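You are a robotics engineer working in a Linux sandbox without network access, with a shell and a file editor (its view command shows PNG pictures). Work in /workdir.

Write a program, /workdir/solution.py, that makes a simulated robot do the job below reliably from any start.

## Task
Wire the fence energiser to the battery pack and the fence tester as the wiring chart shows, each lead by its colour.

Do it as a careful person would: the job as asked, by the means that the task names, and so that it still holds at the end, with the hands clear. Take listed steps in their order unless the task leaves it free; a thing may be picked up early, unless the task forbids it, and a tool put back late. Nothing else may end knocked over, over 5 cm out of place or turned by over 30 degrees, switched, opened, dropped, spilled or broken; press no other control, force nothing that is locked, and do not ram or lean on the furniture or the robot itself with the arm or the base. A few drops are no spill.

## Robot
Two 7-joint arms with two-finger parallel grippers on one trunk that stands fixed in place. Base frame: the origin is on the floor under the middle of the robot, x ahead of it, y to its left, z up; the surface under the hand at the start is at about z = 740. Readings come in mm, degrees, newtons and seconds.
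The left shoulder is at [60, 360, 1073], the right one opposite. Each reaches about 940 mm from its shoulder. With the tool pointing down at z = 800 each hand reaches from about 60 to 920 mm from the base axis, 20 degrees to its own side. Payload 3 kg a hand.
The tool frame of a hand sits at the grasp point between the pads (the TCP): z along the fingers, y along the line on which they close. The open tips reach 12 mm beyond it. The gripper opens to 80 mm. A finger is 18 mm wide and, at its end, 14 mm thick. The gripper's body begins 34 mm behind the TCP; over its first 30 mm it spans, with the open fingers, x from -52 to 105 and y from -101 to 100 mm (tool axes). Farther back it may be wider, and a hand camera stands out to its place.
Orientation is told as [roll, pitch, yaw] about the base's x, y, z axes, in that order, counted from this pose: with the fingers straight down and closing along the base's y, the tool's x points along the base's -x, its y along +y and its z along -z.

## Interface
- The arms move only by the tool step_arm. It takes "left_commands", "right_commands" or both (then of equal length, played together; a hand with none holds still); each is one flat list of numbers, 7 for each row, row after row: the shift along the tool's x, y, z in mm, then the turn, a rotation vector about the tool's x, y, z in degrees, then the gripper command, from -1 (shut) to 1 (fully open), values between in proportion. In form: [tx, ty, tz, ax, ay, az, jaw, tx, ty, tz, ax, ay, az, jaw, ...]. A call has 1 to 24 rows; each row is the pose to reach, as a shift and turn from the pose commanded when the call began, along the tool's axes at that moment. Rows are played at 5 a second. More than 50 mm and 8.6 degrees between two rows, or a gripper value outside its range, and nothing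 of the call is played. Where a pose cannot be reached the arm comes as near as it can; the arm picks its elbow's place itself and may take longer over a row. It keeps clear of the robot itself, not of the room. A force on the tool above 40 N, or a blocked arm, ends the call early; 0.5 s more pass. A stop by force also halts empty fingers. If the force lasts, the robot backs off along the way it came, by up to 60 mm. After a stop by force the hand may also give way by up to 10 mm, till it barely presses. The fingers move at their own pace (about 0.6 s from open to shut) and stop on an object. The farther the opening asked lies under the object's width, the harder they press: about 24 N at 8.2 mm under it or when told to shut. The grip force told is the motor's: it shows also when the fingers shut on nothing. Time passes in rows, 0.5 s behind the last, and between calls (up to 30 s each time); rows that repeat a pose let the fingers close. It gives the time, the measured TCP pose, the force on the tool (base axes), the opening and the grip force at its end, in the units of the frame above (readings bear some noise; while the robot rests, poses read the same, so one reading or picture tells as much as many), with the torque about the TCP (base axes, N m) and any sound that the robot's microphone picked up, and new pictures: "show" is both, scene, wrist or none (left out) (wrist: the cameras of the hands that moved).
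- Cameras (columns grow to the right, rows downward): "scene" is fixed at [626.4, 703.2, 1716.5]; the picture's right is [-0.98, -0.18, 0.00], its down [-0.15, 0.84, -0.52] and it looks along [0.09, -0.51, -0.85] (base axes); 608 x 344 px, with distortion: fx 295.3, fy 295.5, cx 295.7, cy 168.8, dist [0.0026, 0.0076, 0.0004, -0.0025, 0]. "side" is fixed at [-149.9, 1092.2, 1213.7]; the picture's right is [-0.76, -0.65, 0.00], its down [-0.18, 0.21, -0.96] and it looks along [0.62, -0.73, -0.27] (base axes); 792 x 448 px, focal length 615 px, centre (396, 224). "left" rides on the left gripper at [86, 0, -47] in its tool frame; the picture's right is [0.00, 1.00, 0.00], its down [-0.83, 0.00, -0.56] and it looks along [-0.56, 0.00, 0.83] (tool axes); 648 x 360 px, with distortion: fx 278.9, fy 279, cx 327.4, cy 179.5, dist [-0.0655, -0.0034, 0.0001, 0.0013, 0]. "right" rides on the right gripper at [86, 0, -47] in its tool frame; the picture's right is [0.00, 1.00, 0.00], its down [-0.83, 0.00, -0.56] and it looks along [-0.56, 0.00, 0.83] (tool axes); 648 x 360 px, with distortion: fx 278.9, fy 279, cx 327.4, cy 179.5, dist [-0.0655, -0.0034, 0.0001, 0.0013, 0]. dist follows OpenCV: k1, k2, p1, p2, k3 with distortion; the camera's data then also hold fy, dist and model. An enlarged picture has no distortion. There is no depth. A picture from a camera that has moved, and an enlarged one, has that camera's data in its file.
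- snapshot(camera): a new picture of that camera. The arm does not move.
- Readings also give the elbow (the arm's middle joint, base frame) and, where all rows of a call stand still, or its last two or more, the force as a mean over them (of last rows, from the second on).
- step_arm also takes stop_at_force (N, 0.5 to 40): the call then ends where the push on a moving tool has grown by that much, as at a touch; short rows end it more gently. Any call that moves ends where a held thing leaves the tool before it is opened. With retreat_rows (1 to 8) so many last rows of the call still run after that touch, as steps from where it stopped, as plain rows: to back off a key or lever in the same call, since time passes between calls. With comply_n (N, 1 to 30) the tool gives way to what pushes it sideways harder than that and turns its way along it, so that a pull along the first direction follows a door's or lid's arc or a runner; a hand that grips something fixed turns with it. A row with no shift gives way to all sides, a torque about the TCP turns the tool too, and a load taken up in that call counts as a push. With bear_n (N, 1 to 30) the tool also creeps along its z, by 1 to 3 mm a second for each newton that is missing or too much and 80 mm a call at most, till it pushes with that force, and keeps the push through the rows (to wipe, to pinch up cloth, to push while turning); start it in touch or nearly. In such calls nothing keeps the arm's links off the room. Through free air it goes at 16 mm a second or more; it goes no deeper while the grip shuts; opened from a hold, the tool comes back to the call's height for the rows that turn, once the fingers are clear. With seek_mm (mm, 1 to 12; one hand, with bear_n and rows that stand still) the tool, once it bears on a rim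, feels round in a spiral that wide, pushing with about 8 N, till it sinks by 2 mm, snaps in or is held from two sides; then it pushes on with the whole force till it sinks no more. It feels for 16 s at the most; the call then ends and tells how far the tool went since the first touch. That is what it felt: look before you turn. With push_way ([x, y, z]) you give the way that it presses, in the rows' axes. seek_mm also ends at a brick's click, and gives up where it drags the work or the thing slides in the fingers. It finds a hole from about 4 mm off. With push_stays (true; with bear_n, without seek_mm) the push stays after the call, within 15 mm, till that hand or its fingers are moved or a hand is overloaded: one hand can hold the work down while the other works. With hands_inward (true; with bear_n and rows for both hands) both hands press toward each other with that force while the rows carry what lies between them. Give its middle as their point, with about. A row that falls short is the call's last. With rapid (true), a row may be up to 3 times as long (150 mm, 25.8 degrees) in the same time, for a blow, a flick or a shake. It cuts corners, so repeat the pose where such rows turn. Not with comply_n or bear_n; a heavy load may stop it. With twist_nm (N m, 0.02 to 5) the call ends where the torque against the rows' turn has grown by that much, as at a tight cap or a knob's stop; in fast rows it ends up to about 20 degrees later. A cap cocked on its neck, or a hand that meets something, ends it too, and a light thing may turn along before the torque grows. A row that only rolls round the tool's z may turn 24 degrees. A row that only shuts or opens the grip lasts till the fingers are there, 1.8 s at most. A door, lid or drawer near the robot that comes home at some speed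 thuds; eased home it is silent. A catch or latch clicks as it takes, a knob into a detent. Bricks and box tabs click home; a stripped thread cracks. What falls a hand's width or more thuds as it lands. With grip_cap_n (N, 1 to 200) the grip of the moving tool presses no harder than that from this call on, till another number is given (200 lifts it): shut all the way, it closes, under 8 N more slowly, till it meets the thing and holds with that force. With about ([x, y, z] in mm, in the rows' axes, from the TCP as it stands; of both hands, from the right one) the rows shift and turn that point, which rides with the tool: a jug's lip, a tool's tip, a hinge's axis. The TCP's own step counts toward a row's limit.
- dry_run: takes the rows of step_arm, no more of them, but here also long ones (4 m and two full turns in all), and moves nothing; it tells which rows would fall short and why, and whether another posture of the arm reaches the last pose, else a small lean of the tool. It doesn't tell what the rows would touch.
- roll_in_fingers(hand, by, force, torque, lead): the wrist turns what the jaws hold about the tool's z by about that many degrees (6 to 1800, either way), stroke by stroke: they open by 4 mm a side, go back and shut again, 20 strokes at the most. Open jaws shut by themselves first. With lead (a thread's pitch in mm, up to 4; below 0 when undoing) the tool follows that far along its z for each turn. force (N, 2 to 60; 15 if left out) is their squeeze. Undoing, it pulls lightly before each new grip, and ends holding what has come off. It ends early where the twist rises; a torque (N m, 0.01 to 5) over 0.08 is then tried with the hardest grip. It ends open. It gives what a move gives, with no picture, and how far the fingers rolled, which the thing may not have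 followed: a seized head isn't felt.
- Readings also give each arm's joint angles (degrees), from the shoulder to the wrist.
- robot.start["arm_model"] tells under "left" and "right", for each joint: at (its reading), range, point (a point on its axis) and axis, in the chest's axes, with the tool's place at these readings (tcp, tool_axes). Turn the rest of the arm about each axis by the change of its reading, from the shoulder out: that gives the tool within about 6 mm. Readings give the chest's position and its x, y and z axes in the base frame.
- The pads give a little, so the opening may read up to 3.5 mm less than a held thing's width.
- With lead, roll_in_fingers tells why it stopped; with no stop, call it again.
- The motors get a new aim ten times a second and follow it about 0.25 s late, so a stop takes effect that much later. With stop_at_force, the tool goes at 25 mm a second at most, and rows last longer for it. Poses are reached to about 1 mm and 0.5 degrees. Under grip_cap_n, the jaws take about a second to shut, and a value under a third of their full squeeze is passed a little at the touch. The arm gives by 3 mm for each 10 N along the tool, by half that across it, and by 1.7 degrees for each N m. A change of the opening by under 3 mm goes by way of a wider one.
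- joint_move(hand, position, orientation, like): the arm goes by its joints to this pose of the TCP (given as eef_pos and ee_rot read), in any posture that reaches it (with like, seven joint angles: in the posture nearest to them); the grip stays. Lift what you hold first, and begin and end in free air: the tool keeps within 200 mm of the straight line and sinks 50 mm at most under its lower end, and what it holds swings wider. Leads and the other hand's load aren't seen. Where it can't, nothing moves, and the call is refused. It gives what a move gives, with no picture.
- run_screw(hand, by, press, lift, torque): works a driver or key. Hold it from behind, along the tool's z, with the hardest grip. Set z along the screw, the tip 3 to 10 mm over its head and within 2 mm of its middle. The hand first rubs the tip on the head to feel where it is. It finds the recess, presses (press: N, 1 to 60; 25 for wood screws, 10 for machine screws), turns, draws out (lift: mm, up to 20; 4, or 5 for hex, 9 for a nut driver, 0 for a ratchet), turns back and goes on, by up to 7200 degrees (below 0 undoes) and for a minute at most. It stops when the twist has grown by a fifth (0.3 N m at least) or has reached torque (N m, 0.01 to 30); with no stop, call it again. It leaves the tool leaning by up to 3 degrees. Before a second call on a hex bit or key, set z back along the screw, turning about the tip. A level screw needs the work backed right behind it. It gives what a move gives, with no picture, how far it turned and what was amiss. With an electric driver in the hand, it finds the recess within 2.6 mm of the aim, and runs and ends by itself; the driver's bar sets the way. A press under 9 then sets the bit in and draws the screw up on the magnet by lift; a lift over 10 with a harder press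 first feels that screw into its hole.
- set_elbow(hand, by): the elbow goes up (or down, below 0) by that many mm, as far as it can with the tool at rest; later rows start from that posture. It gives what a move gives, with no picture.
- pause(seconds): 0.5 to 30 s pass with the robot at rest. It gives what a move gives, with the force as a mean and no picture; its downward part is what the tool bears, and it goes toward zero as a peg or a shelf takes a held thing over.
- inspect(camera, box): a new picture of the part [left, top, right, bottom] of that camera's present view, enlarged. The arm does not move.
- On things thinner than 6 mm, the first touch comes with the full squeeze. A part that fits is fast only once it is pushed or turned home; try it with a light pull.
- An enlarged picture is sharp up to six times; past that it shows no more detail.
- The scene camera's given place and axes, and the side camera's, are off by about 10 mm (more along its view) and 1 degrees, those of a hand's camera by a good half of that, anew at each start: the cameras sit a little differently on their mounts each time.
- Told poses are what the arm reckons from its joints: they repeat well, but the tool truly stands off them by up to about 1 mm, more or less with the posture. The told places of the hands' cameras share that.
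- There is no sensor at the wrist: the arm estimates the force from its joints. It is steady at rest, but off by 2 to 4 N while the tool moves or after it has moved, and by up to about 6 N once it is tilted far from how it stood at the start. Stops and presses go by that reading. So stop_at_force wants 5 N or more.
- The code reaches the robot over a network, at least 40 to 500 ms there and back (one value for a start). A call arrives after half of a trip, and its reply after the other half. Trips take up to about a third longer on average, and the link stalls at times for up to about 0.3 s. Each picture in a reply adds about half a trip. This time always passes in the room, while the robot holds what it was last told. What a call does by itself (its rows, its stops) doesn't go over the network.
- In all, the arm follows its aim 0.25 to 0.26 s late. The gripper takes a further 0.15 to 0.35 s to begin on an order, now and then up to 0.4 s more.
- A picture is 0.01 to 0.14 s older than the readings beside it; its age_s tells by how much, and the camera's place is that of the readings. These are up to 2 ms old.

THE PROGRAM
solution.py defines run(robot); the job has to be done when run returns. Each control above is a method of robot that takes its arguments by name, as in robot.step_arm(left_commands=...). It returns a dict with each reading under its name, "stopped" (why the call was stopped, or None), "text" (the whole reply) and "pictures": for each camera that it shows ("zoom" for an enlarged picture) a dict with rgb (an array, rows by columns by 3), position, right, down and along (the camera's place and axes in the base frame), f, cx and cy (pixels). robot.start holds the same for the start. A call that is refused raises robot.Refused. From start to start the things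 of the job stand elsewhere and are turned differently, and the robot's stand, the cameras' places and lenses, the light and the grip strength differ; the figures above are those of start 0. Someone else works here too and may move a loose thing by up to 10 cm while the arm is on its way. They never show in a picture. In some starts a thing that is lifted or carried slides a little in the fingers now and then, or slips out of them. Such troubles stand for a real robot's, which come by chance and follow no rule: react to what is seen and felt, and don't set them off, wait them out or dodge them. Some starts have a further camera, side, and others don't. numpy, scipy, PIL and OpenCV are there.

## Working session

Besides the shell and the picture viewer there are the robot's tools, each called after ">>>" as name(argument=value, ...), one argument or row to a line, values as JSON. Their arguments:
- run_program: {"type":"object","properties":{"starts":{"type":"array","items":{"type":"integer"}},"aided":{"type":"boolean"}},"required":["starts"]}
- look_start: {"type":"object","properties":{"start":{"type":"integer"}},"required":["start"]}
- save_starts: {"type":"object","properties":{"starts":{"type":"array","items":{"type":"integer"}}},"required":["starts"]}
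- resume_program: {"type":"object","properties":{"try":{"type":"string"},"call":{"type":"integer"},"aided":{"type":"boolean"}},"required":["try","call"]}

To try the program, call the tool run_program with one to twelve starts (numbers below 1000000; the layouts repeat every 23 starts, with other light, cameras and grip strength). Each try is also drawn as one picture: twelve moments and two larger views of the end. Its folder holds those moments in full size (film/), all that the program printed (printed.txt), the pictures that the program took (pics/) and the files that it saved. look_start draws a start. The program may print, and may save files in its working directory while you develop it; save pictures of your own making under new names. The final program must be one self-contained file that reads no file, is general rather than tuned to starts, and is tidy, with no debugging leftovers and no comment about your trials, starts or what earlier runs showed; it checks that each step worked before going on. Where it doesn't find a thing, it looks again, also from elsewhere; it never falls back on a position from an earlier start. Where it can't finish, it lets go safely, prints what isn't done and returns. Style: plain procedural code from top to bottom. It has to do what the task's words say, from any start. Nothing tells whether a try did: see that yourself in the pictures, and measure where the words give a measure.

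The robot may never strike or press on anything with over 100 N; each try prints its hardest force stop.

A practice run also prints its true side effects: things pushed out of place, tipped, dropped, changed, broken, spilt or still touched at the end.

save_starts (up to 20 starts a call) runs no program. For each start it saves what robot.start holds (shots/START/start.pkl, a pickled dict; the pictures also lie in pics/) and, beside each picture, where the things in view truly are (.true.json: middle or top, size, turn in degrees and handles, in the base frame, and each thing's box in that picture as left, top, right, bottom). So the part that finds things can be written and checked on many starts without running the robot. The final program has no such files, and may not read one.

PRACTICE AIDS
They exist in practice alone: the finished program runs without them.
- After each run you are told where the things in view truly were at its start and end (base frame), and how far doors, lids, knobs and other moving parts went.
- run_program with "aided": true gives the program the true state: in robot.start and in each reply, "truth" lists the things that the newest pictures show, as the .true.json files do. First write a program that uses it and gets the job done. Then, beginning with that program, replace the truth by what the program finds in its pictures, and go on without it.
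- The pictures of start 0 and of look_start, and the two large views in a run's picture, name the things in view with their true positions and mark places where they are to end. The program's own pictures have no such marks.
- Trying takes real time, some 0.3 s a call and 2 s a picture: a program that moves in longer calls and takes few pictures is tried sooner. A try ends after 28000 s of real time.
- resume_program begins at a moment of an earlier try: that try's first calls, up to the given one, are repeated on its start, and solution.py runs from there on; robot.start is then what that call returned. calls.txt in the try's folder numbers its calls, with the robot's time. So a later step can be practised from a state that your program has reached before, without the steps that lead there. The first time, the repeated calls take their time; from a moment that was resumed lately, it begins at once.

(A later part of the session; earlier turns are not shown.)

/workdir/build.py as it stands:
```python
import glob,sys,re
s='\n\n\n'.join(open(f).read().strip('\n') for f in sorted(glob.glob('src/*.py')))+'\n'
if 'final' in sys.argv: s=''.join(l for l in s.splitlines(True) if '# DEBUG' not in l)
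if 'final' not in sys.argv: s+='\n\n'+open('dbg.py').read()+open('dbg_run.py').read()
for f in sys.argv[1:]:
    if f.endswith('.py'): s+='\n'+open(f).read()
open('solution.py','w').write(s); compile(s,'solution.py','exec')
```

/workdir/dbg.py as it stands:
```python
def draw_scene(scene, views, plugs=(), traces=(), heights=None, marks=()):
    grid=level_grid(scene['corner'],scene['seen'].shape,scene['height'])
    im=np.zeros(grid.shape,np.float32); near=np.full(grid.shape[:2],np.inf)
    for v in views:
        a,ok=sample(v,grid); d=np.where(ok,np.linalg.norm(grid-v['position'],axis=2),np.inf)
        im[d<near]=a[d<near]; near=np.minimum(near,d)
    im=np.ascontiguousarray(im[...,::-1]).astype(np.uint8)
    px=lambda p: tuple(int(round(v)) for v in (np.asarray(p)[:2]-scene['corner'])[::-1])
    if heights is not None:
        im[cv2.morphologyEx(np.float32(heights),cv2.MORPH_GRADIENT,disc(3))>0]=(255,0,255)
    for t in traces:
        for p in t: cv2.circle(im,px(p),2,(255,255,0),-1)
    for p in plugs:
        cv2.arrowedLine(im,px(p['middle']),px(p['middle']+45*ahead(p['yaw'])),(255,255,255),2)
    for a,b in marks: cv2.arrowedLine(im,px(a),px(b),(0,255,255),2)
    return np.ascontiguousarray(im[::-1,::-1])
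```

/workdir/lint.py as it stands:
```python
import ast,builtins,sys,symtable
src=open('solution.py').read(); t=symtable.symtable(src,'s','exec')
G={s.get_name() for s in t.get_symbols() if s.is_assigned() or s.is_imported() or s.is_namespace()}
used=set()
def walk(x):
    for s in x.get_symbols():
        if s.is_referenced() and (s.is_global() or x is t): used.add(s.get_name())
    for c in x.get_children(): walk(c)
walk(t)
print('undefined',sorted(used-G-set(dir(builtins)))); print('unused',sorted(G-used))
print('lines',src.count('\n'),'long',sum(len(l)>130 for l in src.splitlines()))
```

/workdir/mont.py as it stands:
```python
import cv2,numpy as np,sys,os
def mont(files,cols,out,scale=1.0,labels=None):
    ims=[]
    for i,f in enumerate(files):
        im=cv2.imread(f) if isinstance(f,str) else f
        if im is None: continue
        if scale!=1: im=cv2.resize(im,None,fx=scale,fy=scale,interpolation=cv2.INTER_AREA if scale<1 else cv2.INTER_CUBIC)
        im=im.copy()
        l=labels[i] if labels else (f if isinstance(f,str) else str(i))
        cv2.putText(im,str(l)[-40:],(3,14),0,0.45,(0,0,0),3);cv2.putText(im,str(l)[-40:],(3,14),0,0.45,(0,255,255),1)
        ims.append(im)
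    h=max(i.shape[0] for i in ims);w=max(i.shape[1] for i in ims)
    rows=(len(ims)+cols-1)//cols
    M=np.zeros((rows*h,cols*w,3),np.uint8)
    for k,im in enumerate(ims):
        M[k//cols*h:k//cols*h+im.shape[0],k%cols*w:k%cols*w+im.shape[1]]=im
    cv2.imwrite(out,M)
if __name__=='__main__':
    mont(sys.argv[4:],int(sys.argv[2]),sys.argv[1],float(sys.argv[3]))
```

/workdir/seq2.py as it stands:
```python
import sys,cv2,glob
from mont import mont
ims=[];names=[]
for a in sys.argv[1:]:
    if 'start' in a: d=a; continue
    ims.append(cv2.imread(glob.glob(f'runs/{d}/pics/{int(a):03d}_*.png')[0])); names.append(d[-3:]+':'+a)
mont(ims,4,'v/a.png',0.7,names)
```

```bash
cd /workdir && python t27.py | grep "030_"; cat odd.sh; bash odd.sh 030 | cut -c1-200 | head -50; cat runs/030_*/printed.txt; for s in 635 658 627 650; do grep -E "MAP|PICK|TUG" runs/030_start$s/log.txt | cut -c1-150 | head -10; echo; done
```

```text
(479, '030_start650', 6, 'black', [(108, 395)], (81, 76))
(458, '030_start658', 14, 'black', [(118, 488)], (55, 59))
(458, '030_start635', 14, 'black', [(121, 501)], (107, 68))
(457, '030_start681', 14, 'black', [(121, 497)], (66, 53))
(453, '030_start704', 14, 'black', [(111, 478)], (94, 68))
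(392, '030_start627', 6, 'black', [], (120, 52))
for f in runs/$1_start*/log.txt; do echo "== ${f:14:-8} tugs $(grep -c ' TUG ' $f) picks $(grep -c ' PICK ' $f) presses $(grep -c ' press ' $f) maps $(grep -c ' MAP ' $f) stops $(grep -c STOP $f) minunit $(grep ' unit ' $f | awk '$1>1{print $NF}' | sort -n | head -1)"; grep -E "FAIL|SHORT|GAP|CRASH|dry|limit|thud|pop|Refus|DROP" $f | cut -c1-${2:-150}; cat ${f%log.txt}printed.txt; done
== 627 tugs 5 picks 8 presses 8 maps 13 stops 0 minunit 0.62
== 635 tugs 5 picks 8 presses 8 maps 13 stops 1 minunit 0.61
 352.7   SHORT left [645.  277.1 816.   -0.8  51.    0. ] [644.7 277.3 816.2  -0.9  41.9  -0. ]
== 650 tugs 5 picks 8 presses 8 maps 13 stops 8 minunit 0.58
== 658 tugs 4 picks 8 presses 8 maps 12 stops 0 minunit 0.6
 313.4   SHORT left [645.2 277.  816.   -0.8  51.    0. ] [645.6 277.8 816.7  -0.8  41.7   0. ]
== 681 tugs 4 picks 8 presses 8 maps 12 stops 1 minunit 0.58
 155.2    dry left hand would fall short: row 3 (row 3: joint 2, 7 at its end (1 is at the shoulder); short by 31.0 mm and 1.0 degrees; another postur
 155.2    dry left hand would fall short: row 3, 4, 5 (row 3: joint 2, 7 at its end (1 is at the shoulder); short by 144.0 mm and 1.0 degrees; another
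 342.8   SHORT left [644.6 276.6 816.   -0.4  51.    0. ] [645.1 276.6 816.7  -0.5  41.7   0.1]
== 704 tugs 5 picks 8 presses 8 maps 13 stops 0 minunit 0.56
 357.4   SHORT left [645.3 278.5 816.   -2.3  51.    0. ] [645.8 278.4 816.5  -2.3  41.4   0.3]
  64.5 MAP 1 left black [784.2 571.5] -12 0.82 | black [798.3 637.6] -12 0.80 | red [859.6 500.9] -14 0.87 | red [876.3 566.8] -14 0.86
  64.5 TUG black [602.1 643.9 752.3  73.8   0. ] -> [486.1 743.9 768.3  73.8   0. ]
 107.2 MAP 2 left black [650.9 621.4] -33 0.77 | black [676.5 728.4] -18 0.77 | red [809.6 521.2] -24 0.86 | red [821.  586.9] -20 0.87
 107.2 TUG black [650.9 621.4 756.  -33.    0. ] -> [648.1 681.4 772.  -33.    0. ]
 145.6 MAP 3 left black [649.5 681.5] -24 0.79 | black [677.  727.8] -19 0.78 | red [809.8 521.1] -24 0.86 | red [820.4 587.2] -19 0.87
 145.6 PICK black [643.2 684.4 755.9 -24.   35. ] skew 0.0
 201.7 MAP 4 left black [663.  526.9] 68 0.77 | red [811.3 520. ] 2 0.84 | red [819.7 585.8] -4 0.86
 201.7 TUG black [620.2 440.3 755.2  54.7  43. ] -> [576.1 420.3 771.2  54.7  43. ]
 240.0 MAP 5 left black [631.7 496. ] 59 0.76 | red [810.8 520.1] 3 0.85 | red [819.3 585.9] -3 0.86
 240.0 PICK black [628.1 490.  755.9  47.   35. ] skew -12.0

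  63.4 MAP 1 left black [785.2 571.4] -12 0.82 | black [798.8 637.6] -11 0.81 | red [859.8 500.6] -16 0.87 | red [876.9 566.5] -14 0.85
  63.4 TUG black [602.8 643.7 752.3  74.5   0. ] -> [486.5 743.7 768.3  74.5   0. ]
 105.4 MAP 2 left black [651.8 621.7] -31 0.74 | black [673.8 715.6] -24 0.76 | red [802.8 525.1] -22 0.87 | red [813.9 591. ] -20 0.87
 105.4 TUG black [651.8 621.7 756.  -31.    0. ] -> [648.5 681.7 772.  -31.    0. ]
 143.0 MAP 3 left black [649.3 682.5] -22 0.78 | black [674.3 715.2] -22 0.77 | red [802.3 525.4] -22 0.86 | red [813.9 591. ] -20 0.87
 143.0 PICK black [642.8 685.1 755.9 -22.   35. ] skew 0.0
 197.9 MAP 4 left black [611.8 406.9] 59 0.82 | red [802.5 525.2] -24 0.86 | red [813.3 591.6] -20 0.87
 197.9 PICK black [608.2 400.9 755.9  59.   35. ] skew 0.0
 246.6 MAP 5 left red [802.2 525.2] -24 0.87 | red [812.9 591.5] -20 0.86
 246.6 TUG red [636.4 584.6 752.3 138.8   0. ] -> [486.5 524.6 768.3 138.8   0. ]

  63.0 MAP 1 left black [771.6 424.8] -1 0.70 | black [771.5 492.2] -3 0.79 | red [906.9 405.4] 13 0.83 | red [889.5 470.9] 14 0.84
  63.0 TUG black [578.2 461.7 752.3  86.5   0. ] -> [485.  521.7 768.3  86.5   0. ]
 105.4 MAP 2 left black [670.4 517.7] -15 0.76 | red [853.8 407.2] -3 0.85 | red [823.6 472.8] 0 0.83
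 105.4 PICK black [663.6 519.5 755.9 -15.   35. ] skew 0.0
 158.0 MAP 3 left black [675.2 424.1] 52 0.76 | red [854.1 407.6] -2 0.84 | red [823.4 472.9] 0 0.83
 158.0 TUG black [604.7 330.7 752.3  50.2   0. ] -> [593.  250.7 768.3  50.2   0. ]
 197.0 MAP 4 left black [656.  346.5] 66 0.73 | red [840.4 404.3] 21 0.86 | red [806.4 466.2] 28 0.85
 197.0 TUG black [639.8 313.3 755.2  43.5  30. ] -> [647.  253.3 771.2  43.5  30. ]
 233.5 MAP 5 left black [673.2 279. ] 52 0.79 | red [840.1 404.5] 21 0.86 | red [806.6 466.4] 28 0.85
 233.5 PICK black [668.9 273.5 755.9  40.   35. ] skew -12.0

  60.8 MAP 1 left black [772.3 425.7] 0 0.81 | black [773.2 493.4] 0 0.81 | red [907.3 406.5] 16 0.85 | red [889.4 472.2] 17 0.85
  60.8 TUG black [578.5 460.5 752.3  88.    0. ] -> [486.6 520.5 768.3  88.    0. ]
 102.5 MAP 2 left black [675.5 446.5] -15 0.70 | black [674.4 516.2] -17 0.73 | red [854.  406.9] -2 0.85 | red [821.9 473.4] -1 0.84
 102.5 TUG black [675.5 446.5 756.  -15.    0. ] -> [666.6 606.5 772.  -15.    0. ]
 145.3 MAP 3 left black [665.5 606. ] 11 0.75 | black [665.1 521. ] -34 0.73 | red [854.1 407.5] 0 0.85 | red [821.5 473.6] -1 0.84
 145.3 PICK black [658.6 604.7 755.9  11.   35. ] skew 0.0
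 196.6 MAP 4 left black [637.2 434.8] 76 0.74 | red [854.1 407.3] 1 0.85 | red [822.  473.6] 0 0.85
 196.6 TUG black [627.3 399.2 755.2  40.4  30. ] -> [648.6 319.2 771.2  40.4  30. ]
 233.3 MAP 5 left black [676.4 343. ] 44 0.78 | red [856.8 407.7] 4 0.86 | red [835.5 477.3] 3 0.86
 233.3 PICK black [671.4 338.1 755.9  32.   43. ] skew -12.0
```

View /workdir/runs/030_start627/film.png

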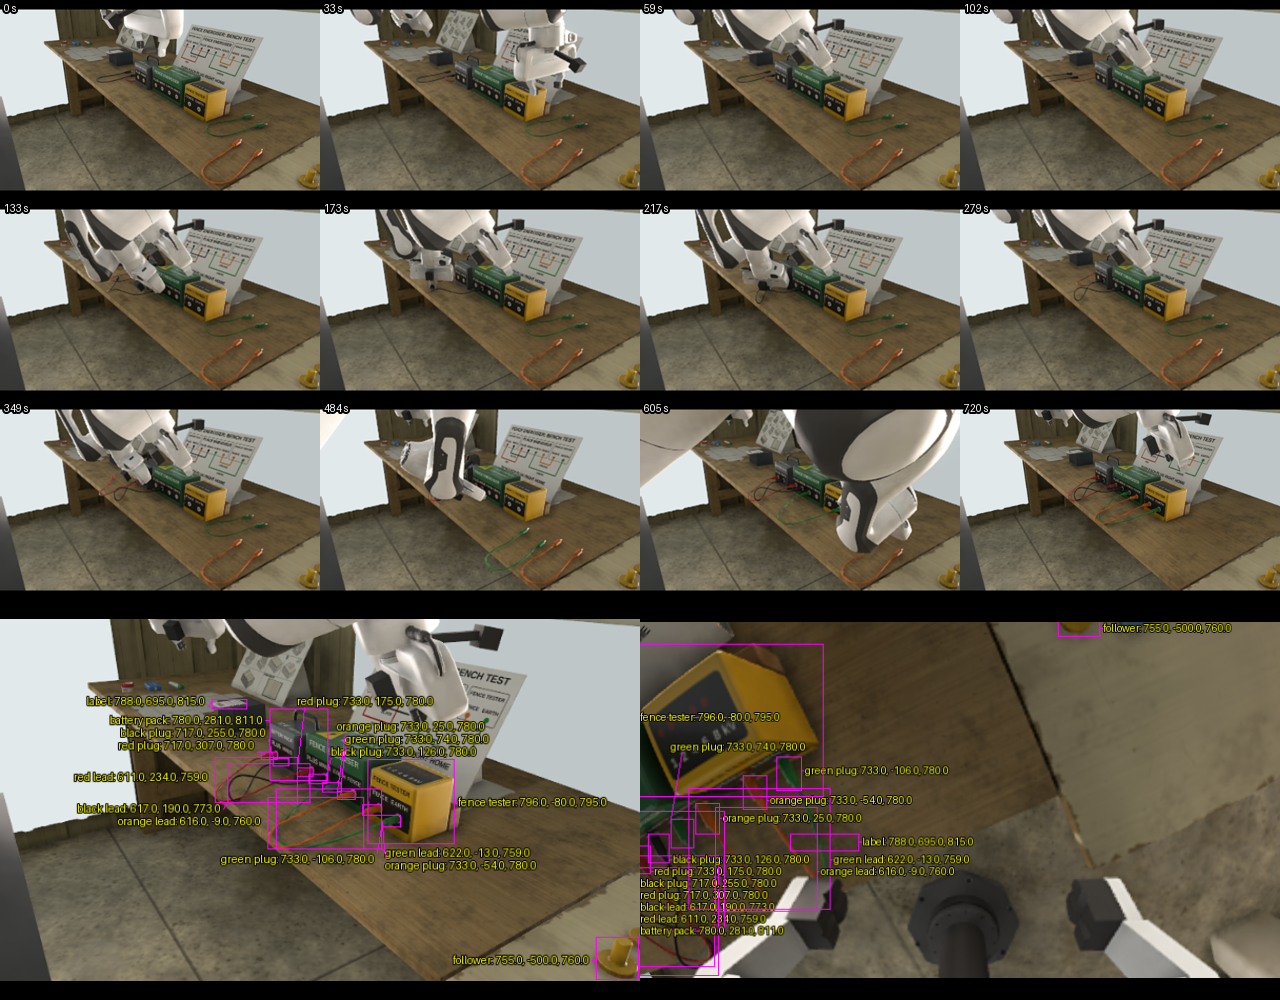

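```bash
cd /workdir && python build.py final && python lint.py; wc -l solution.py; diff dev/final_025.py solution.py; cp solution.py dev/final_031.py
```

```text
undefined []
unused ['run']
lines 1208 long 0
1208 solution.py
825,826c825,827
<     before_sockets = max(0, 75 - out * (plug["middle"] - unit["middle"])[1])
<     return clutter + off_lane + 0.3 * before_sockets + max(-out * plug["yaw"], 0.4 * out * plug["yaw"])
---
>     outward = out * (plug["middle"] - unit["middle"])[1]
>     before_sockets, far_out = max(0, 75 - outward), max(0, outward - 300)
>     return clutter + off_lane + 0.3 * before_sockets + far_out + max(-out * plug["yaw"], 0.4 * out * plug["yaw"])
1066a1068,1079
> def way_to_lookout(grip, lookout):
>     """The poses that carry a gripped plug to the lane and along it.
> 
>     Where a long way runs near the table's edge, it goes high and farther ahead, lest the lead trail off the table.
>     """
>     way = way_to_lane(grip)
>     if abs(grip[1] - lookout[1]) > CABLE_LENGTH and lookout[0] < STATE["edge"] + 100:
>         way += [pose_at([STATE["edge"] + 150, y, TRAVEL_Z], 0, LANE_TILT) for y in (grip[1], lookout[1])]
>         way.append(at_height(lookout, TRAVEL_Z - 30))
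>     return [*way, lookout]
> 
> 
1071c1084
<     if not move(robot, hand, [*way_to_lane(grip), lookout], STEADY):
---
>     if not move(robot, hand, way_to_lookout(grip, lookout), STEADY):
```

>>> run_program(
  starts=[713,714,715,716,717,718,719,720,721,722,723,724],
)

```text
start 713: the program ran to its end; ended at 658 s after 265 calls; force stops 0; side effects: none; picture: runs/031_start713/film.png
truly, at the start (base frame, mm): red lead middle [761.0, 380.0, 743.0]; red plug middle [866.0, 436.0, 746.0], turned -70.0 degrees; red plug middle [889.0, 372.0, 746.0], turned -70.0 degrees; black lead middle [601.0, 591.0, 743.0]; black plug middle [716.0, 546.0, 746.0], turned -127.0 degrees; black plug middle [675.0, 491.0, 746.0], turned -127.0 degrees; green lead middle [752.0, -232.0, 744.0]; green plug middle [865.0, -185.0, 746.0], turned -81.0 degrees; green plug middle [876.0, -252.0, 746.0], turned -81.0 degrees; orange lead middle [657.0, -276.0, 743.0]; orange plug middle [762.0, -210.0, 746.0], turned -74.0 degrees; orange plug middle [781.0, -275.0, 746.0], turned -74.0 degrees; battery pack middle [795.0, 280.0, 811.0], turned -90.0 degrees; fence tester middle [795.0, -80.0, 795.0], turned -90.0 degrees
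truly, at the end (base frame, mm): red lead middle [618.0, 247.0, 759.0]; red plug middle [733.0, 305.0, 780.0], turned -90.0 degrees; red plug middle [733.0, 175.0, 780.0], turned -90.0 degrees; black lead middle [618.0, 187.0, 760.0]; black plug middle [733.0, 253.0, 780.0], turned -90.0 degrees; black plug middle [733.0, 126.0, 780.0], turned -90.0 degrees; green lead middle [622.0, -10.0, 759.0]; green plug middle [733.0, 74.0, 780.0], turned -90.0 degrees; green plug middle [733.0, -106.0, 780.0], turned -91.0 degrees; orange lead middle [617.0, -11.0, 760.0]; orange plug middle [733.0, 25.0, 780.0], turned -90.0 degrees; orange plug middle [733.0, -54.0, 780.0], turned -90.0 degrees; label middle [788.0, 695.0, 815.0], turned -90.0 degrees; battery pack middle [796.0, 279.0, 811.0], turned -90.0 degrees; fence tester middle [796.0, -80.0, 795.0], turned -90.0 degrees; follower middle [755.0, -500.0, 760.0], turned -90.0 degrees

start 714: the program ran to its end; ended at 580 s after 257 calls; force stops 0; side effects: none; picture: runs/031_start714/film.png
truly, at the start (base frame, mm): red lead middle [644.0, 449.0, 743.0]; red plug middle [762.0, 488.0, 746.0], turned -87.0 degrees; red plug middle [765.0, 420.0, 746.0], turned -87.0 degrees; black lead middle [737.0, 633.0, 743.0]; black plug middle [856.0, 596.0, 746.0], turned -123.0 degrees; black plug middle [818.0, 539.0, 746.0], turned -123.0 degrees; green lead middle [575.0, -31.0, 742.0]; green plug middle [697.0, -18.0, 746.0], turned -100.0 degrees; green plug middle [686.0, -84.0, 746.0], turned -100.0 degrees; orange lead middle [580.0, -196.0, 742.0]; orange plug middle [701.0, -171.0, 746.0], turned -94.0 degrees; orange plug middle [696.0, -238.0, 746.0], turned -94.0 degrees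; battery pack middle [795.0, 330.0, 811.0], turned -90.0 degrees; fence tester middle [795.0, -30.0, 795.0], turned -90.0 degrees; fence energiser middle [795.0, 150.0, 800.0], turned -90.0 degrees
truly, at the end (base frame, mm): red lead middle [618.0, 288.0, 759.0]; red plug middle [732.0, 355.0, 780.0], turned -90.0 degrees; red plug middle [733.0, 225.0, 780.0], turned -90.0 degrees; black lead middle [617.0, 240.0, 760.0]; black plug middle [732.0, 304.0, 780.0], turned -90.0 degrees; black plug middle [733.0, 176.0, 780.0], turned -90.0 degrees; green lead middle [622.0, 35.0, 759.0]; green plug middle [733.0, 124.0, 780.0], turned -90.0 degrees; green plug middle [733.0, -56.0, 780.0], turned -90.0 degrees; orange lead middle [616.0, 42.0, 760.0]; orange plug middle [733.0, 75.0, 780.0], turned -90.0 degrees; orange plug middle [733.0, -4.0, 780.0], turned -90.0 degrees; label middle [788.0, 745.0, 815.0], turned -90.0 degrees; battery pack middle [795.0, 330.0, 811.0], turned -90.0 degrees; fence tester middle [796.0, -30.0, 795.0], turned -90.0 degrees; follower middle [755.0, -450.0, 760.0], turned -90.0 degrees

start 715: the program ran to its end; ended at 697 s after 311 calls; force stops 0; side effects: none; picture: runs/031_start715/film.png
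truly, at the start (base frame, mm): red lead middle [728.0, 383.0, 743.0]; red plug middle [832.0, 448.0, 746.0], turned -71.0 degrees; red plug middle [853.0, 383.0, 746.0], turned -71.0 degrees; black lead middle [763.0, 523.0, 743.0]; black plug middle [866.0, 591.0, 746.0], turned -73.0 degrees; black plug middle [886.0, 526.0, 746.0], turned -73.0 degrees; green lead middle [588.0, -226.0, 743.0]; green plug middle [708.0, -196.0, 746.0], turned -92.0 degrees; green plug middle [705.0, -264.0, 747.0], turned -92.0 degrees; orange lead middle [693.0, -284.0, 743.0]; orange plug middle [787.0, -205.0, 746.0], turned -66.0 degrees; orange plug middle [815.0, -267.0, 746.0], turned -66.0 degrees; fence tester middle [781.0, -86.0, 795.0], turned -88.0 degrees
truly, at the end (base frame, mm): red lead middle [615.0, 239.0, 759.0]; red plug middle [726.0, 309.0, 780.0], turned -85.0 degrees; red plug middle [733.0, 175.0, 780.0], turned -90.0 degrees; black lead middle [763.0, 523.0, 743.0]; black plug middle [866.0, 591.0, 746.0], turned -73.0 degrees; black plug middle [886.0, 526.0, 746.0], turned -73.0 degrees; green lead middle [622.0, -18.0, 759.0]; green plug middle [733.0, 74.0, 780.0], turned -90.0 degrees; green plug middle [733.0, -109.0, 780.0], turned -91.0 degrees; orange lead middle [616.0, -14.0, 760.0]; orange plug middle [733.0, 25.0, 780.0], turned -90.0 degrees; orange plug middle [733.0, -58.0, 780.0], turned -89.0 degrees; battery pack middle [791.0, 287.0, 811.0], turned -87.0 degrees; label middle [788.0, 695.0, 815.0], turned -90.0 degrees; fence tester middle [796.0, -84.0, 795.0], turned -90.0 degrees; follower middle [755.0, -500.0, 760.0], turned -90.0 degrees
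Not done: the black lead is not home in the battery's MINUS socket.
Not done: the black lead is not home in the energiser's MINUS socket.

start 716: the program ran to its end; ended at 544 s after 231 calls; force stops 0; side effects: none; picture: runs/031_start716/film.png
truly, at the start (base frame, mm): red lead middle [635.0, 371.0, 743.0]; red plug middle [739.0, 439.0, 746.0], turned -73.0 degrees; red plug middle [759.0, 374.0, 746.0], turned -73.0 degrees; black lead middle [587.0, 561.0, 742.0]; black plug middle [710.0, 547.0, 746.0], turned -112.0 degrees; black plug middle [684.0, 485.0, 746.0], turned -112.0 degrees; green lead middle [576.0, -27.0, 742.0]; green plug middle [691.0, -72.0, 746.0], turned -127.0 degrees; green plug middle [650.0, -126.0, 746.0], turned -127.0 degrees; orange lead middle [632.0, -354.0, 743.0]; orange plug middle [728.0, -277.0, 746.0], turned -67.0 degrees; orange plug middle [754.0, -340.0, 746.0], turned -67.0 degrees; fence tester middle [795.0, -80.0, 795.0], turned -90.0 degrees; fence energiser middle [795.0, 100.0, 800.0], turned -90.0 degrees; battery pack middle [795.0, 280.0, 811.0], turned -90.0 degrees
truly, at the end (base frame, mm): red lead middle [618.0, 239.0, 759.0]; red plug middle [732.0, 306.0, 780.0], turned -90.0 degrees; red plug middle [733.0, 175.0, 780.0], turned -90.0 degrees; black lead middle [617.0, 188.0, 760.0]; black plug middle [732.0, 254.0, 780.0], turned -90.0 degrees; black plug middle [733.0, 126.0, 780.0], turned -90.0 degrees; green lead middle [622.0, -15.0, 760.0]; green plug middle [733.0, 74.0, 780.0], turned -90.0 degrees; green plug middle [733.0, -106.0, 780.0], turned -90.0 degrees; orange lead middle [616.0, -10.0, 760.0]; orange plug middle [733.0, 25.0, 780.0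], turned -90.0 degrees; orange plug middle [733.0, -54.0, 780.0], turned -90.0 degrees; label middle [788.0, 695.0, 815.0], turned -90.0 degrees; battery pack middle [795.0, 280.0, 811.0], turned -90.0 degrees; fence tester middle [796.0, -80.0, 795.0], turned -90.0 degrees; follower middle [755.0, -500.0, 760.0], turned -90.0 degrees

start 717: the program ran to its end; ended at 893 s after 336 calls; force stops 0; side effects: none; picture: runs/031_start717/film.png
truly, at the start (base frame, mm): red lead middle [810.0, 469.0, 743.0]; red plug middle [925.0, 428.0, 746.0], turned -126.0 degrees; red plug middle [887.0, 371.0, 746.0], turned -127.0 degrees; black lead middle [745.0, 483.0, 745.0]; black plug middle [869.0, 491.0, 747.0], turned -100.0 degrees; black plug middle [854.0, 425.0, 747.0], turned -102.0 degrees; green lead middle [800.0, -209.0, 745.0]; green plug middle [917.0, -188.0, 746.0], turned -101.0 degrees; green plug middle [918.0, -257.0, 746.0], turned -98.0 degrees; orange lead middle [728.0, -193.0, 743.0]; orange plug middle [851.0, -209.0, 746.0], turned -109.0 degrees; orange plug middle [824.0, -268.0, 746.0], turned -110.0 degrees; fence tester middle [795.0, -80.0, 795.0], turned -90.0 degrees; fence energiser middle [795.0, 100.0, 800.0], turned -90.0 degrees; battery pack middle [777.0, 285.0, 811.0], turned -84.0 degrees
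truly, at the end (base frame, mm): red lead middle [609.0, 224.0, 758.0]; red plug middle [711.0, 304.0, 780.0], turned -84.0 degrees; red plug middle [733.0, 175.0, 780.0], turned -90.0 degrees; black lead middle [611.0, 178.0, 758.0]; black plug middle [717.0, 252.0, 780.0], turned -84.0 degrees; black plug middle [733.0, 126.0, 780.0], turned -90.0 degrees; green lead middle [622.0, -15.0, 760.0]; green plug middle [733.0, 74.0, 780.0], turned -90.0 degrees; green plug middle [733.0, -106.0, 780.0], turned -90.0 degrees; orange lead middle [616.0, -8.0, 760.0]; orange plug middle [733.0, 25.0, 780.0], turned -90.0 degrees; orange plug middle [733.0, -54.0, 780.0], turned -90.0 degrees; battery pack middle [777.0, 285.0, 811.0], turned -84.0 degrees; label middle [788.0, 695.0, 815.0], turned -90.0 degrees; fence tester middle [796.0, -80.0, 795.0], turned -90.0 degrees; follower middle [755.0, -500.0, 760.0], turned -90.0 degrees

start 718: the program ran to its end; ended at 612 s after 246 calls; force stops 0; side effects: none; picture: runs/031_start718/film.png
truly, at the start (base frame, mm): red lead middle [793.0, 427.0, 743.0]; red plug middle [908.0, 473.0, 746.0], turned -84.0 degrees; red plug middle [915.0, 405.0, 746.0], turned -84.0 degrees; black lead middle [639.0, 552.0, 743.0]; black plug middle [762.0, 563.0, 746.0], turned -101.0 degrees; black plug middle [750.0, 497.0, 746.0], turned -101.0 degrees; green lead middle [600.0, -283.0, 744.0]; green plug middle [685.0, -189.0, 746.0], turned -55.0 degrees; green plug middle [713.0, -244.0, 747.0], turned -60.0 degrees; orange lead middle [687.0, -323.0, 743.0]; orange plug middle [797.0, -268.0, 746.0], turned -80.0 degrees; orange plug middle [810.0, -335.0, 746.0], turned -79.0 degrees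; battery pack middle [793.0, 281.0, 811.0], turned -91.0 degrees; fence energiser middle [795.0, 100.0, 800.0], turned -90.0 degrees; fence tester middle [795.0, -80.0, 795.0], turned -90.0 degrees
truly, at the end (base frame, mm): red lead middle [618.0, 236.0, 758.0]; red plug middle [731.0, 309.0, 780.0], turned -91.0 degrees; red plug middle [733.0, 175.0, 780.0], turned -90.0 degrees; black lead middle [617.0, 192.0, 760.0]; black plug middle [730.0, 257.0, 780.0], turned -91.0 degrees; black plug middle [733.0, 126.0, 780.0], turned -90.0 degrees; green lead middle [622.0, -14.0, 759.0]; green plug middle [733.0, 74.0, 780.0], turned -90.0 degrees; green plug middle [733.0, -106.0, 780.0], turned -90.0 degrees; orange lead middle [616.0, -13.0, 760.0]; orange plug middle [733.0, 25.0, 780.0], turned -90.0 degrees; orange plug middle [733.0, -54.0, 779.0], turned -89.0 degrees; label middle [788.0, 695.0, 815.0], turned -90.0 degrees; battery pack middle [794.0, 281.0, 811.0], turned -91.0 degrees; fence tester middle [796.0, -80.0, 795.0], turned -90.0 degrees; follower middle [755.0, -500.0, 760.0], turned -90.0 degrees

start 719: the program ran to its end; ended at 728 s after 310 calls; force stops 0; side effects: none; picture: runs/031_start719/film.png
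truly, at the start (base frame, mm): red lead middle [786.0, 408.0, 743.0]; red plug middle [892.0, 472.0, 746.0], turned -75.0 degrees; red plug middle [909.0, 406.0, 746.0], turned -75.0 degrees; black lead middle [656.0, 459.0, 743.0]; black plug middle [775.0, 493.0, 746.0], turned -90.0 degrees; black plug middle [775.0, 425.0, 747.0], turned -90.0 degrees; green lead middle [785.0, -210.0, 743.0]; green plug middle [908.0, -201.0, 746.0], turned -102.0 degrees; green plug middle [894.0, -267.0, 746.0], turned -102.0 degrees; orange lead middle [625.0, -345.0, 743.0]; orange plug middle [737.0, -293.0, 746.0], turned -81.0 degrees; orange plug middle [748.0, -360.0, 746.0], turned -81.0 degrees; fence tester middle [795.0, -80.0, 795.0], turned -90.0 degrees; fence energiser middle [795.0, 100.0, 800.0], turned -90.0 degrees; battery pack middle [780.0, 281.0, 811.0], turned -91.0 degrees
truly, at the end (base frame, mm): red lead middle [611.0, 230.0, 759.0]; red plug middle [717.0, 307.0, 780.0], turned -90.0 degrees; red plug middle [733.0, 175.0, 780.0], turned -90.0 degrees; black lead middle [627.0, 181.0, 761.0]; black plug middle [733.0, 126.0, 780.0], turned -90.0 degrees; black plug middle [717.0, 256.0, 780.0], turned -90.0 degrees; green lead middle [622.0, -13.0, 759.0]; green plug middle [733.0, 74.0, 780.0], turned -90.0 degrees; green plug middle [733.0, -106.0, 780.0], turned -90.0 degrees; orange lead middle [616.0, -8.0, 760.0]; orange plug middle [733.0, 25.0, 780.0], turned -90.0 degrees; orange plug middle [733.0, -54.0, 779.0], turned -90.0 degrees; battery pack middle [780.0, 281.0, 811.0], turned -91.0 degrees; label middle [788.0, 695.0, 815.0], turned -90.0 degrees; fence tester middle [796.0, -80.0, 795.0], turned -90.0 degrees; follower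 middle [755.0, -500.0, 760.0], turned -90.0 degrees

start 720: the program ran to its end; ended at 744 s after 298 calls; force stops 0; side effects: none; picture: runs/031_start720/film.png
truly, at the start (base frame, mm): red lead middle [596.0, 438.0, 743.0]; red plug middle [719.0, 452.0, 746.0], turned -99.0 degrees; red plug middle [708.0, 385.0, 746.0], turned -99.0 degrees; black lead middle [700.0, 462.0, 744.0]; black plug middle [821.0, 484.0, 746.0], turned -94.0 degrees; black plug middle [816.0, 416.0, 746.0], turned -94.0 degrees; green lead middle [657.0, -191.0, 743.0]; green plug middle [779.0, -175.0, 746.0], turned -99.0 degrees; green plug middle [769.0, -243.0, 746.0], turned -99.0 degrees; orange lead middle [811.0, -350.0, 743.0]; orange plug middle [916.0, -284.0, 746.0], turned -74.0 degrees; orange plug middle [934.0, -349.0, 746.0], turned -74.0 degrees; fence tester middle [776.0, -86.0, 795.0], turned -94.0 degrees; battery pack middle [790.0, 284.0, 811.0], turned -89.0 degrees; fence energiser middle [795.0, 100.0, 800.0], turned -90.0 degrees
truly, at the end (base frame, mm): red lead middle [615.0, 235.0, 760.0]; red plug middle [727.0, 308.0, 780.0], turned -88.0 degrees; red plug middle [733.0, 174.0, 780.0], turned -90.0 degrees; black lead middle [618.0, 179.0, 758.0]; black plug middle [728.0, 257.0, 780.0], turned -89.0 degrees; black plug middle [733.0, 125.0, 780.0], turned -90.0 degrees; green lead middle [619.0, -10.0, 759.0]; green plug middle [733.0, 73.0, 780.0], turned -90.0 degrees; green plug middle [727.0, -106.0, 780.0], turned -95.0 degrees; orange lead middle [615.0, -16.0, 760.0]; orange plug middle [733.0, 24.0, 780.0], turned -90.0 degrees; orange plug middle [730.0, -55.0, 779.0], turned -93.0 degrees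; label middle [788.0, 695.0, 815.0], turned -90.0 degrees; battery pack middle [790.0, 284.0, 811.0], turned -89.0 degrees; fence tester middle [792.0, -85.0, 795.0], turned -94.0 degrees; follower middle [755.0, -500.0, 760.0], turned -90.0 degrees

start 721: the program ran to its end; ended at 805 s after 369 calls; force stops 0; side effects: fe green lead a on the floor; fe green lead b on the floor; picture: runs/031_start721/film.png
truly, at the start (base frame, mm): red lead middle [633.0, 397.0, 743.0]; red plug middle [746.0, 448.0, 746.0], turned -82.0 degrees; red plug middle [755.0, 380.0, 746.0], turned -82.0 degrees; black lead middle [795.0, 498.0, 743.0]; black plug middle [894.0, 561.0, 746.0], turned -65.0 degrees; black plug middle [923.0, 500.0, 746.0], turned -65.0 degrees; green lead middle [757.0, -172.0, 746.0]; green plug middle [887.0, -175.0, 746.0], turned -126.0 degrees; green plug middle [847.0, -230.0, 746.0], turned -126.0 degrees; orange lead middle [602.0, -261.0, 743.0]; orange plug middle [711.0, -204.0, 746.0], turned -78.0 degrees; orange plug middle [725.0, -270.0, 746.0], turned -78.0 degrees; battery pack middle [776.0, 288.0, 811.0], turned -88.0 degrees; fence tester middle [789.0, -79.0, 795.0], turned -90.0 degrees
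truly, at the end (base frame, mm): red lead middle [606.0, 237.0, 758.0]; red plug middle [712.0, 312.0, 780.0], turned -88.0 degrees; red plug middle [728.0, 177.0, 780.0], turned -89.0 degrees; black lead middle [607.0, 197.0, 759.0]; black plug middle [713.0, 260.0, 780.0], turned -88.0 degrees; black plug middle [729.0, 128.0, 780.0], turned -88.0 degrees; green lead middle [381.0, -41.0, 4.0]; green plug middle [458.0, -56.0, 7.0], turned 126.0 degrees; green plug middle [393.0, -152.0, 7.0], turned 13.0 degrees; orange lead middle [618.0, -13.0, 778.0]; orange plug middle [731.0, -48.0, 780.0], turned 86.0 degrees; orange plug middle [732.0, 27.0, 780.0], turned -88.0 degrees; battery pack middle [776.0, 288.0, 811.0], turned -88.0 degrees; label middle [788.0, 695.0, 815.0], turned -90.0 degrees; fence tester middle [793.0, -78.0, 795.0], turned -93.0 degrees; follower middle [755.0, -500.0, 760.0], turned -90.0 degrees
Not done: the green lead is not home in the energiser's EARTH socket.
Not done: the green lead is not home in the tester's EARTH socket.

start 722: the program ran to its end; ended at 681 s after 304 calls; force stops 0; side effects: none; picture: runs/031_start722/film.png
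truly, at the start (base frame, mm): red lead middle [636.0, 401.0, 744.0]; red plug middle [751.0, 448.0, 747.0], turned -81.0 degrees; red plug middle [757.0, 381.0, 746.0], turned -84.0 degrees; black lead middle [745.0, 450.0, 743.0]; black plug middle [856.0, 503.0, 746.0], turned -80.0 degrees; black plug middle [868.0, 436.0, 746.0], turned -81.0 degrees; green lead middle [784.0, -225.0, 743.0]; green plug middle [892.0, -163.0, 746.0], turned -76.0 degrees; green plug middle [908.0, -229.0, 746.0], turned -76.0 degrees; orange lead middle [715.0, -388.0, 743.0]; orange plug middle [791.0, -290.0, 746.0], turned -54.0 degrees; orange plug middle [831.0, -345.0, 746.0], turned -54.0 degrees; fence tester middle [795.0, -80.0, 795.0], turned -90.0 degrees
truly, at the end (base frame, mm): red lead middle [618.0, 238.0, 759.0]; red plug middle [732.0, 305.0, 780.0], turned -90.0 degrees; red plug middle [733.0, 175.0, 780.0], turned -90.0 degrees; black lead middle [617.0, 187.0, 760.0]; black plug middle [732.0, 254.0, 780.0], turned -90.0 degrees; black plug middle [733.0, 126.0, 780.0], turned -90.0 degrees; green lead middle [622.0, -14.0, 759.0]; green plug middle [733.0, 74.0, 780.0], turned -90.0 degrees; green plug middle [733.0, -106.0, 780.0], turned -90.0 degrees; orange lead middle [616.0, -12.0, 760.0]; orange plug middle [733.0, 25.0, 780.0], turned -90.0 degrees; orange plug middle [733.0, -54.0, 780.0], turned -91.0 degrees; label middle [788.0, 695.0, 815.0], turned -90.0 degrees; battery pack middle [795.0, 280.0, 811.0], turned -90.0 degrees; fence tester middle [796.0, -80.0, 795.0], turned -90.0 degrees; follower middle [755.0, -500.0, 760.0], turned -90.0 degrees

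start 723: the program ran to its end; ended at 702 s after 298 calls; force stops 0; side effects: none; picture: runs/031_start723/film.png
truly, at the start (base frame, mm): red lead middle [756.0, 447.0, 746.0]; red plug middle [885.0, 458.0, 746.0], turned -116.0 degrees; red plug middle [855.0, 397.0, 746.0], turned -116.0 degrees; black lead middle [586.0, 420.0, 742.0]; black plug middle [694.0, 481.0, 746.0], turned -77.0 degrees; black plug middle [710.0, 415.0, 746.0], turned -77.0 degrees; green lead middle [632.0, -215.0, 743.0]; green plug middle [748.0, -171.0, 746.0], turned -85.0 degrees; green plug middle [754.0, -238.0, 746.0], turned -85.0 degrees; orange lead middle [772.0, -356.0, 743.0]; orange plug middle [846.0, -257.0, 746.0], turned -53.0 degrees; orange plug middle [887.0, -311.0, 746.0], turned -53.0 degrees; fence tester middle [795.0, -80.0, 795.0], turned -90.0 degrees
truly, at the end (base frame, mm): red lead middle [620.0, 214.0, 761.0]; red plug middle [727.0, 305.0, 780.0], turned -88.0 degrees; red plug middle [733.0, 175.0, 780.0], turned -90.0 degrees; black lead middle [616.0, 182.0, 760.0]; black plug middle [729.0, 253.0, 780.0], turned -88.0 degrees; black plug middle [733.0, 126.0, 780.0], turned -90.0 degrees; green lead middle [622.0, -13.0, 759.0]; green plug middle [733.0, 73.0, 780.0], turned -90.0 degrees; green plug middle [733.0, -106.0, 780.0], turned -91.0 degrees; orange lead middle [616.0, -14.0, 760.0]; orange plug middle [733.0, 25.0, 780.0], turned -90.0 degrees; orange plug middle [733.0, -54.0, 780.0], turned -90.0 degrees; label middle [788.0, 695.0, 815.0], turned -90.0 degrees; battery pack middle [791.0, 281.0, 811.0], turned -89.0 degrees; fence tester middle [796.0, -80.0, 795.0], turned -90.0 degrees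; follower middle [755.0, -500.0, 760.0], turned -90.0 degrees

start 724: the program ran to its end; ended at 620 s after 267 calls; force stops 0; side effects: none; picture: runs/031_start724/film.png
truly, at the start (base frame, mm): red lead middle [777.0, 394.0, 743.0]; red plug middle [882.0, 461.0, 746.0], turned -73.0 degrees; red plug middle [901.0, 395.0, 746.0], turned -73.0 degrees; black lead middle [596.0, 561.0, 743.0]; black plug middle [718.0, 541.0, 746.0], turned -115.0 degrees; black plug middle [689.0, 480.0, 746.0], turned -115.0 degrees; green lead middle [631.0, -213.0, 743.0]; green plug middle [751.0, -181.0, 746.0], turned -91.0 degrees; green plug middle [750.0, -249.0, 746.0], turned -91.0 degrees; orange lead middle [728.0, -322.0, 743.0]; orange plug middle [839.0, -269.0, 746.0], turned -80.0 degrees; orange plug middle [851.0, -336.0, 746.0], turned -80.0 degrees; fence tester middle [795.0, -80.0, 795.0], turned -90.0 degrees; fence energiser middle [795.0, 100.0, 800.0], turned -90.0 degrees; follower middle [755.0, -500.0, 760.0], turned -90.0 degrees
truly, at the end (base frame, mm): red lead middle [618.0, 237.0, 759.0]; red plug middle [732.0, 305.0, 780.0], turned -89.0 degrees; red plug middle [733.0, 175.0, 780.0], turned -90.0 degrees; black lead middle [617.0, 189.0, 760.0]; black plug middle [733.0, 253.0, 780.0], turned -90.0 degrees; black plug middle [733.0, 126.0, 780.0], turned -90.0 degrees; green lead middle [622.0, -15.0, 759.0]; green plug middle [733.0, 74.0, 780.0], turned -90.0 degrees; green plug middle [733.0, -106.0, 780.0], turned -90.0 degrees; orange lead middle [616.0, -14.0, 760.0]; orange plug middle [733.0, 25.0, 780.0], turned -90.0 degrees; orange plug middle [733.0, -54.0, 780.0], turned -90.0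 degrees; label middle [788.0, 695.0, 815.0], turned -90.0 degrees; battery pack middle [796.0, 279.0, 811.0], turned -90.0 degrees; fence tester middle [796.0, -80.0, 795.0], turned -90.0 degrees; follower middle [755.0, -500.0, 760.0], turned -90.0 degrees
```

View /workdir/runs/031_start721/film.png

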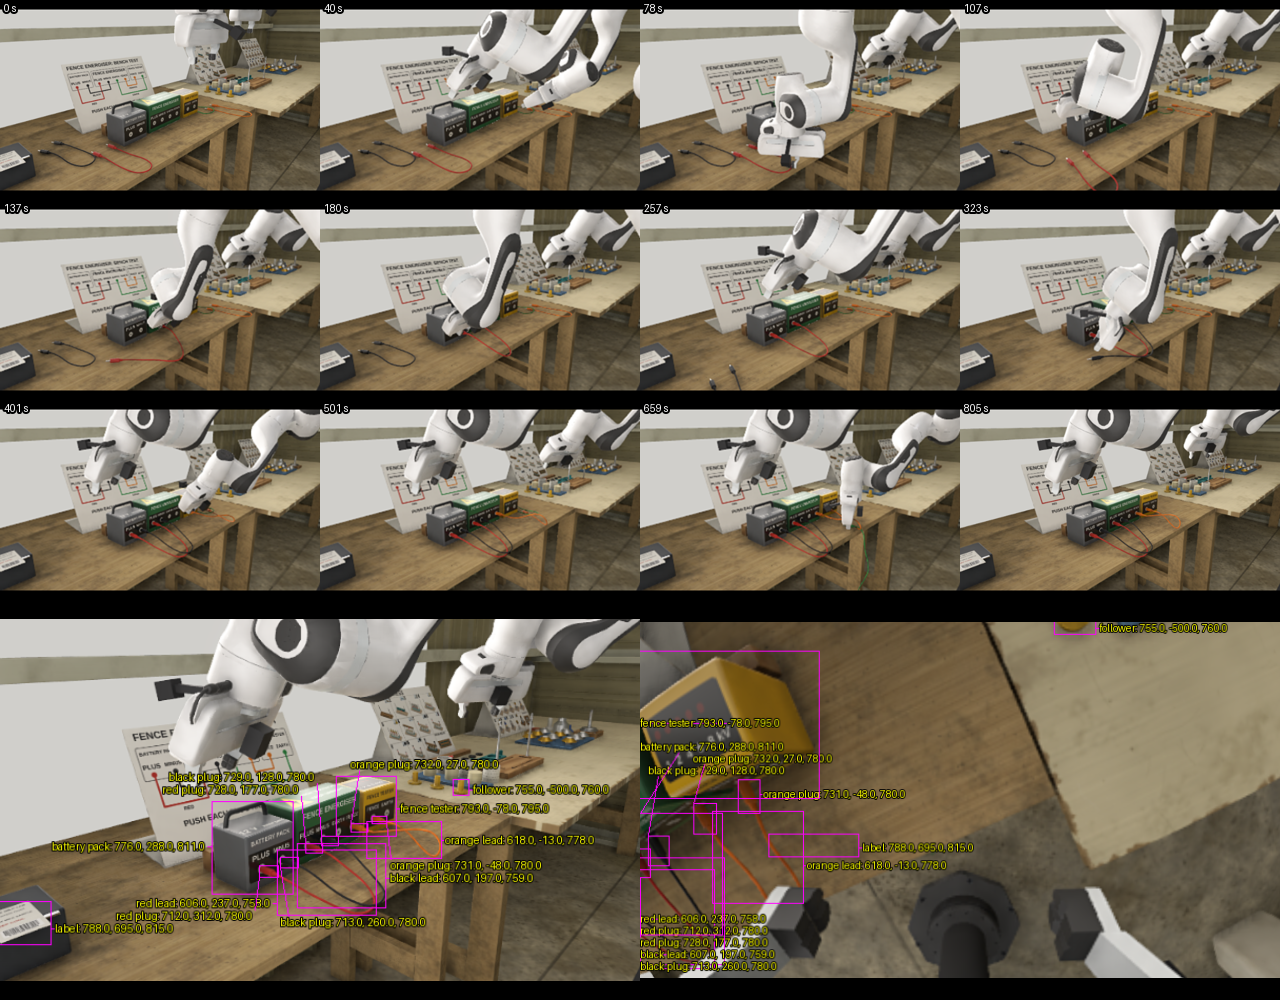

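```bash
cd /workdir; ls runs/031_start721/pics | grep right.png | cut -c1-3 | tr '\n' ' '; echo; ls runs/031_start715/pics | grep left.png | cut -c1-3 | tr '\n' ' '; echo; sed -n 85,175p runs/031_start715/calls.txt | awk '{printf "%s:%s ", $1, substr($4,1,3)}'
```

```text
000 015 017 020 022 196 199 202 206 213 221 224 227 231 240 242 245 250 258 260 264 268 278 280 283 287 294 305 308 311 315 324 326 329 331 333 336 340 349 351 354 356 359 362 364 366 369 371 373 376 378 385 387 390 392 394 397 399 402 405 407 409 412 414 
000 004 006 009 012 027 030 033 036 039 042 045 048 051 057 068 070 074 076 079 082 087 093 104 106 110 112 115 118 122 128 139 141 145 147 149 152 155 157 160 162 165 168 170 323 325 328 330 332 336 338 340 343 345 347 350 352 
85:ste 86:sna 87:ste 88:sna 89:ste 90:sna 91:joi 92:ste 93:sna 94:dry 95:ste 96:ste 97:sna 98:ste 99:ste 100:ste 101:ste 102:sna 103:ste 104:ste 105:ste 106:ste 107:ste 108:ste 109:ste 110:ste 111:sna 112:ste 113:sna 114:joi 115:ste 116:sna 117:ste 118:sna 119:ste 120:sna 121:joi 122:ste 123:sna 124:ste 125:sna 126:ste 127:sna 128:joi 129:ste 130:sna 131:ste 132:sna 133:ste 134:sna 135:joi 136:ste 137:sna 138:ste 139:sna 140:ste 141:ste 142:sna 143:ste 144:sna 145:joi 146:ste 147:sna 148:dry 149:ste 150:ste 151:sna 152:ste 153:ste 154:ste 155:ste 156:sna 157:ste 158:ste 159:ste 160:ste 161:ste 162:ste 163:ste 164:ste 165:ste 166:ste 167:sna 168:ste 169:sna 170:joi 171:ste 172:sna 173:dry 174:ste 175:ste 
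```

```bash
cd /workdir && python seq2.py 031_start721 199 224 242 260 280 283 287 308 311 315 326 329 333 336 340 351
```

```text
(no output)
```

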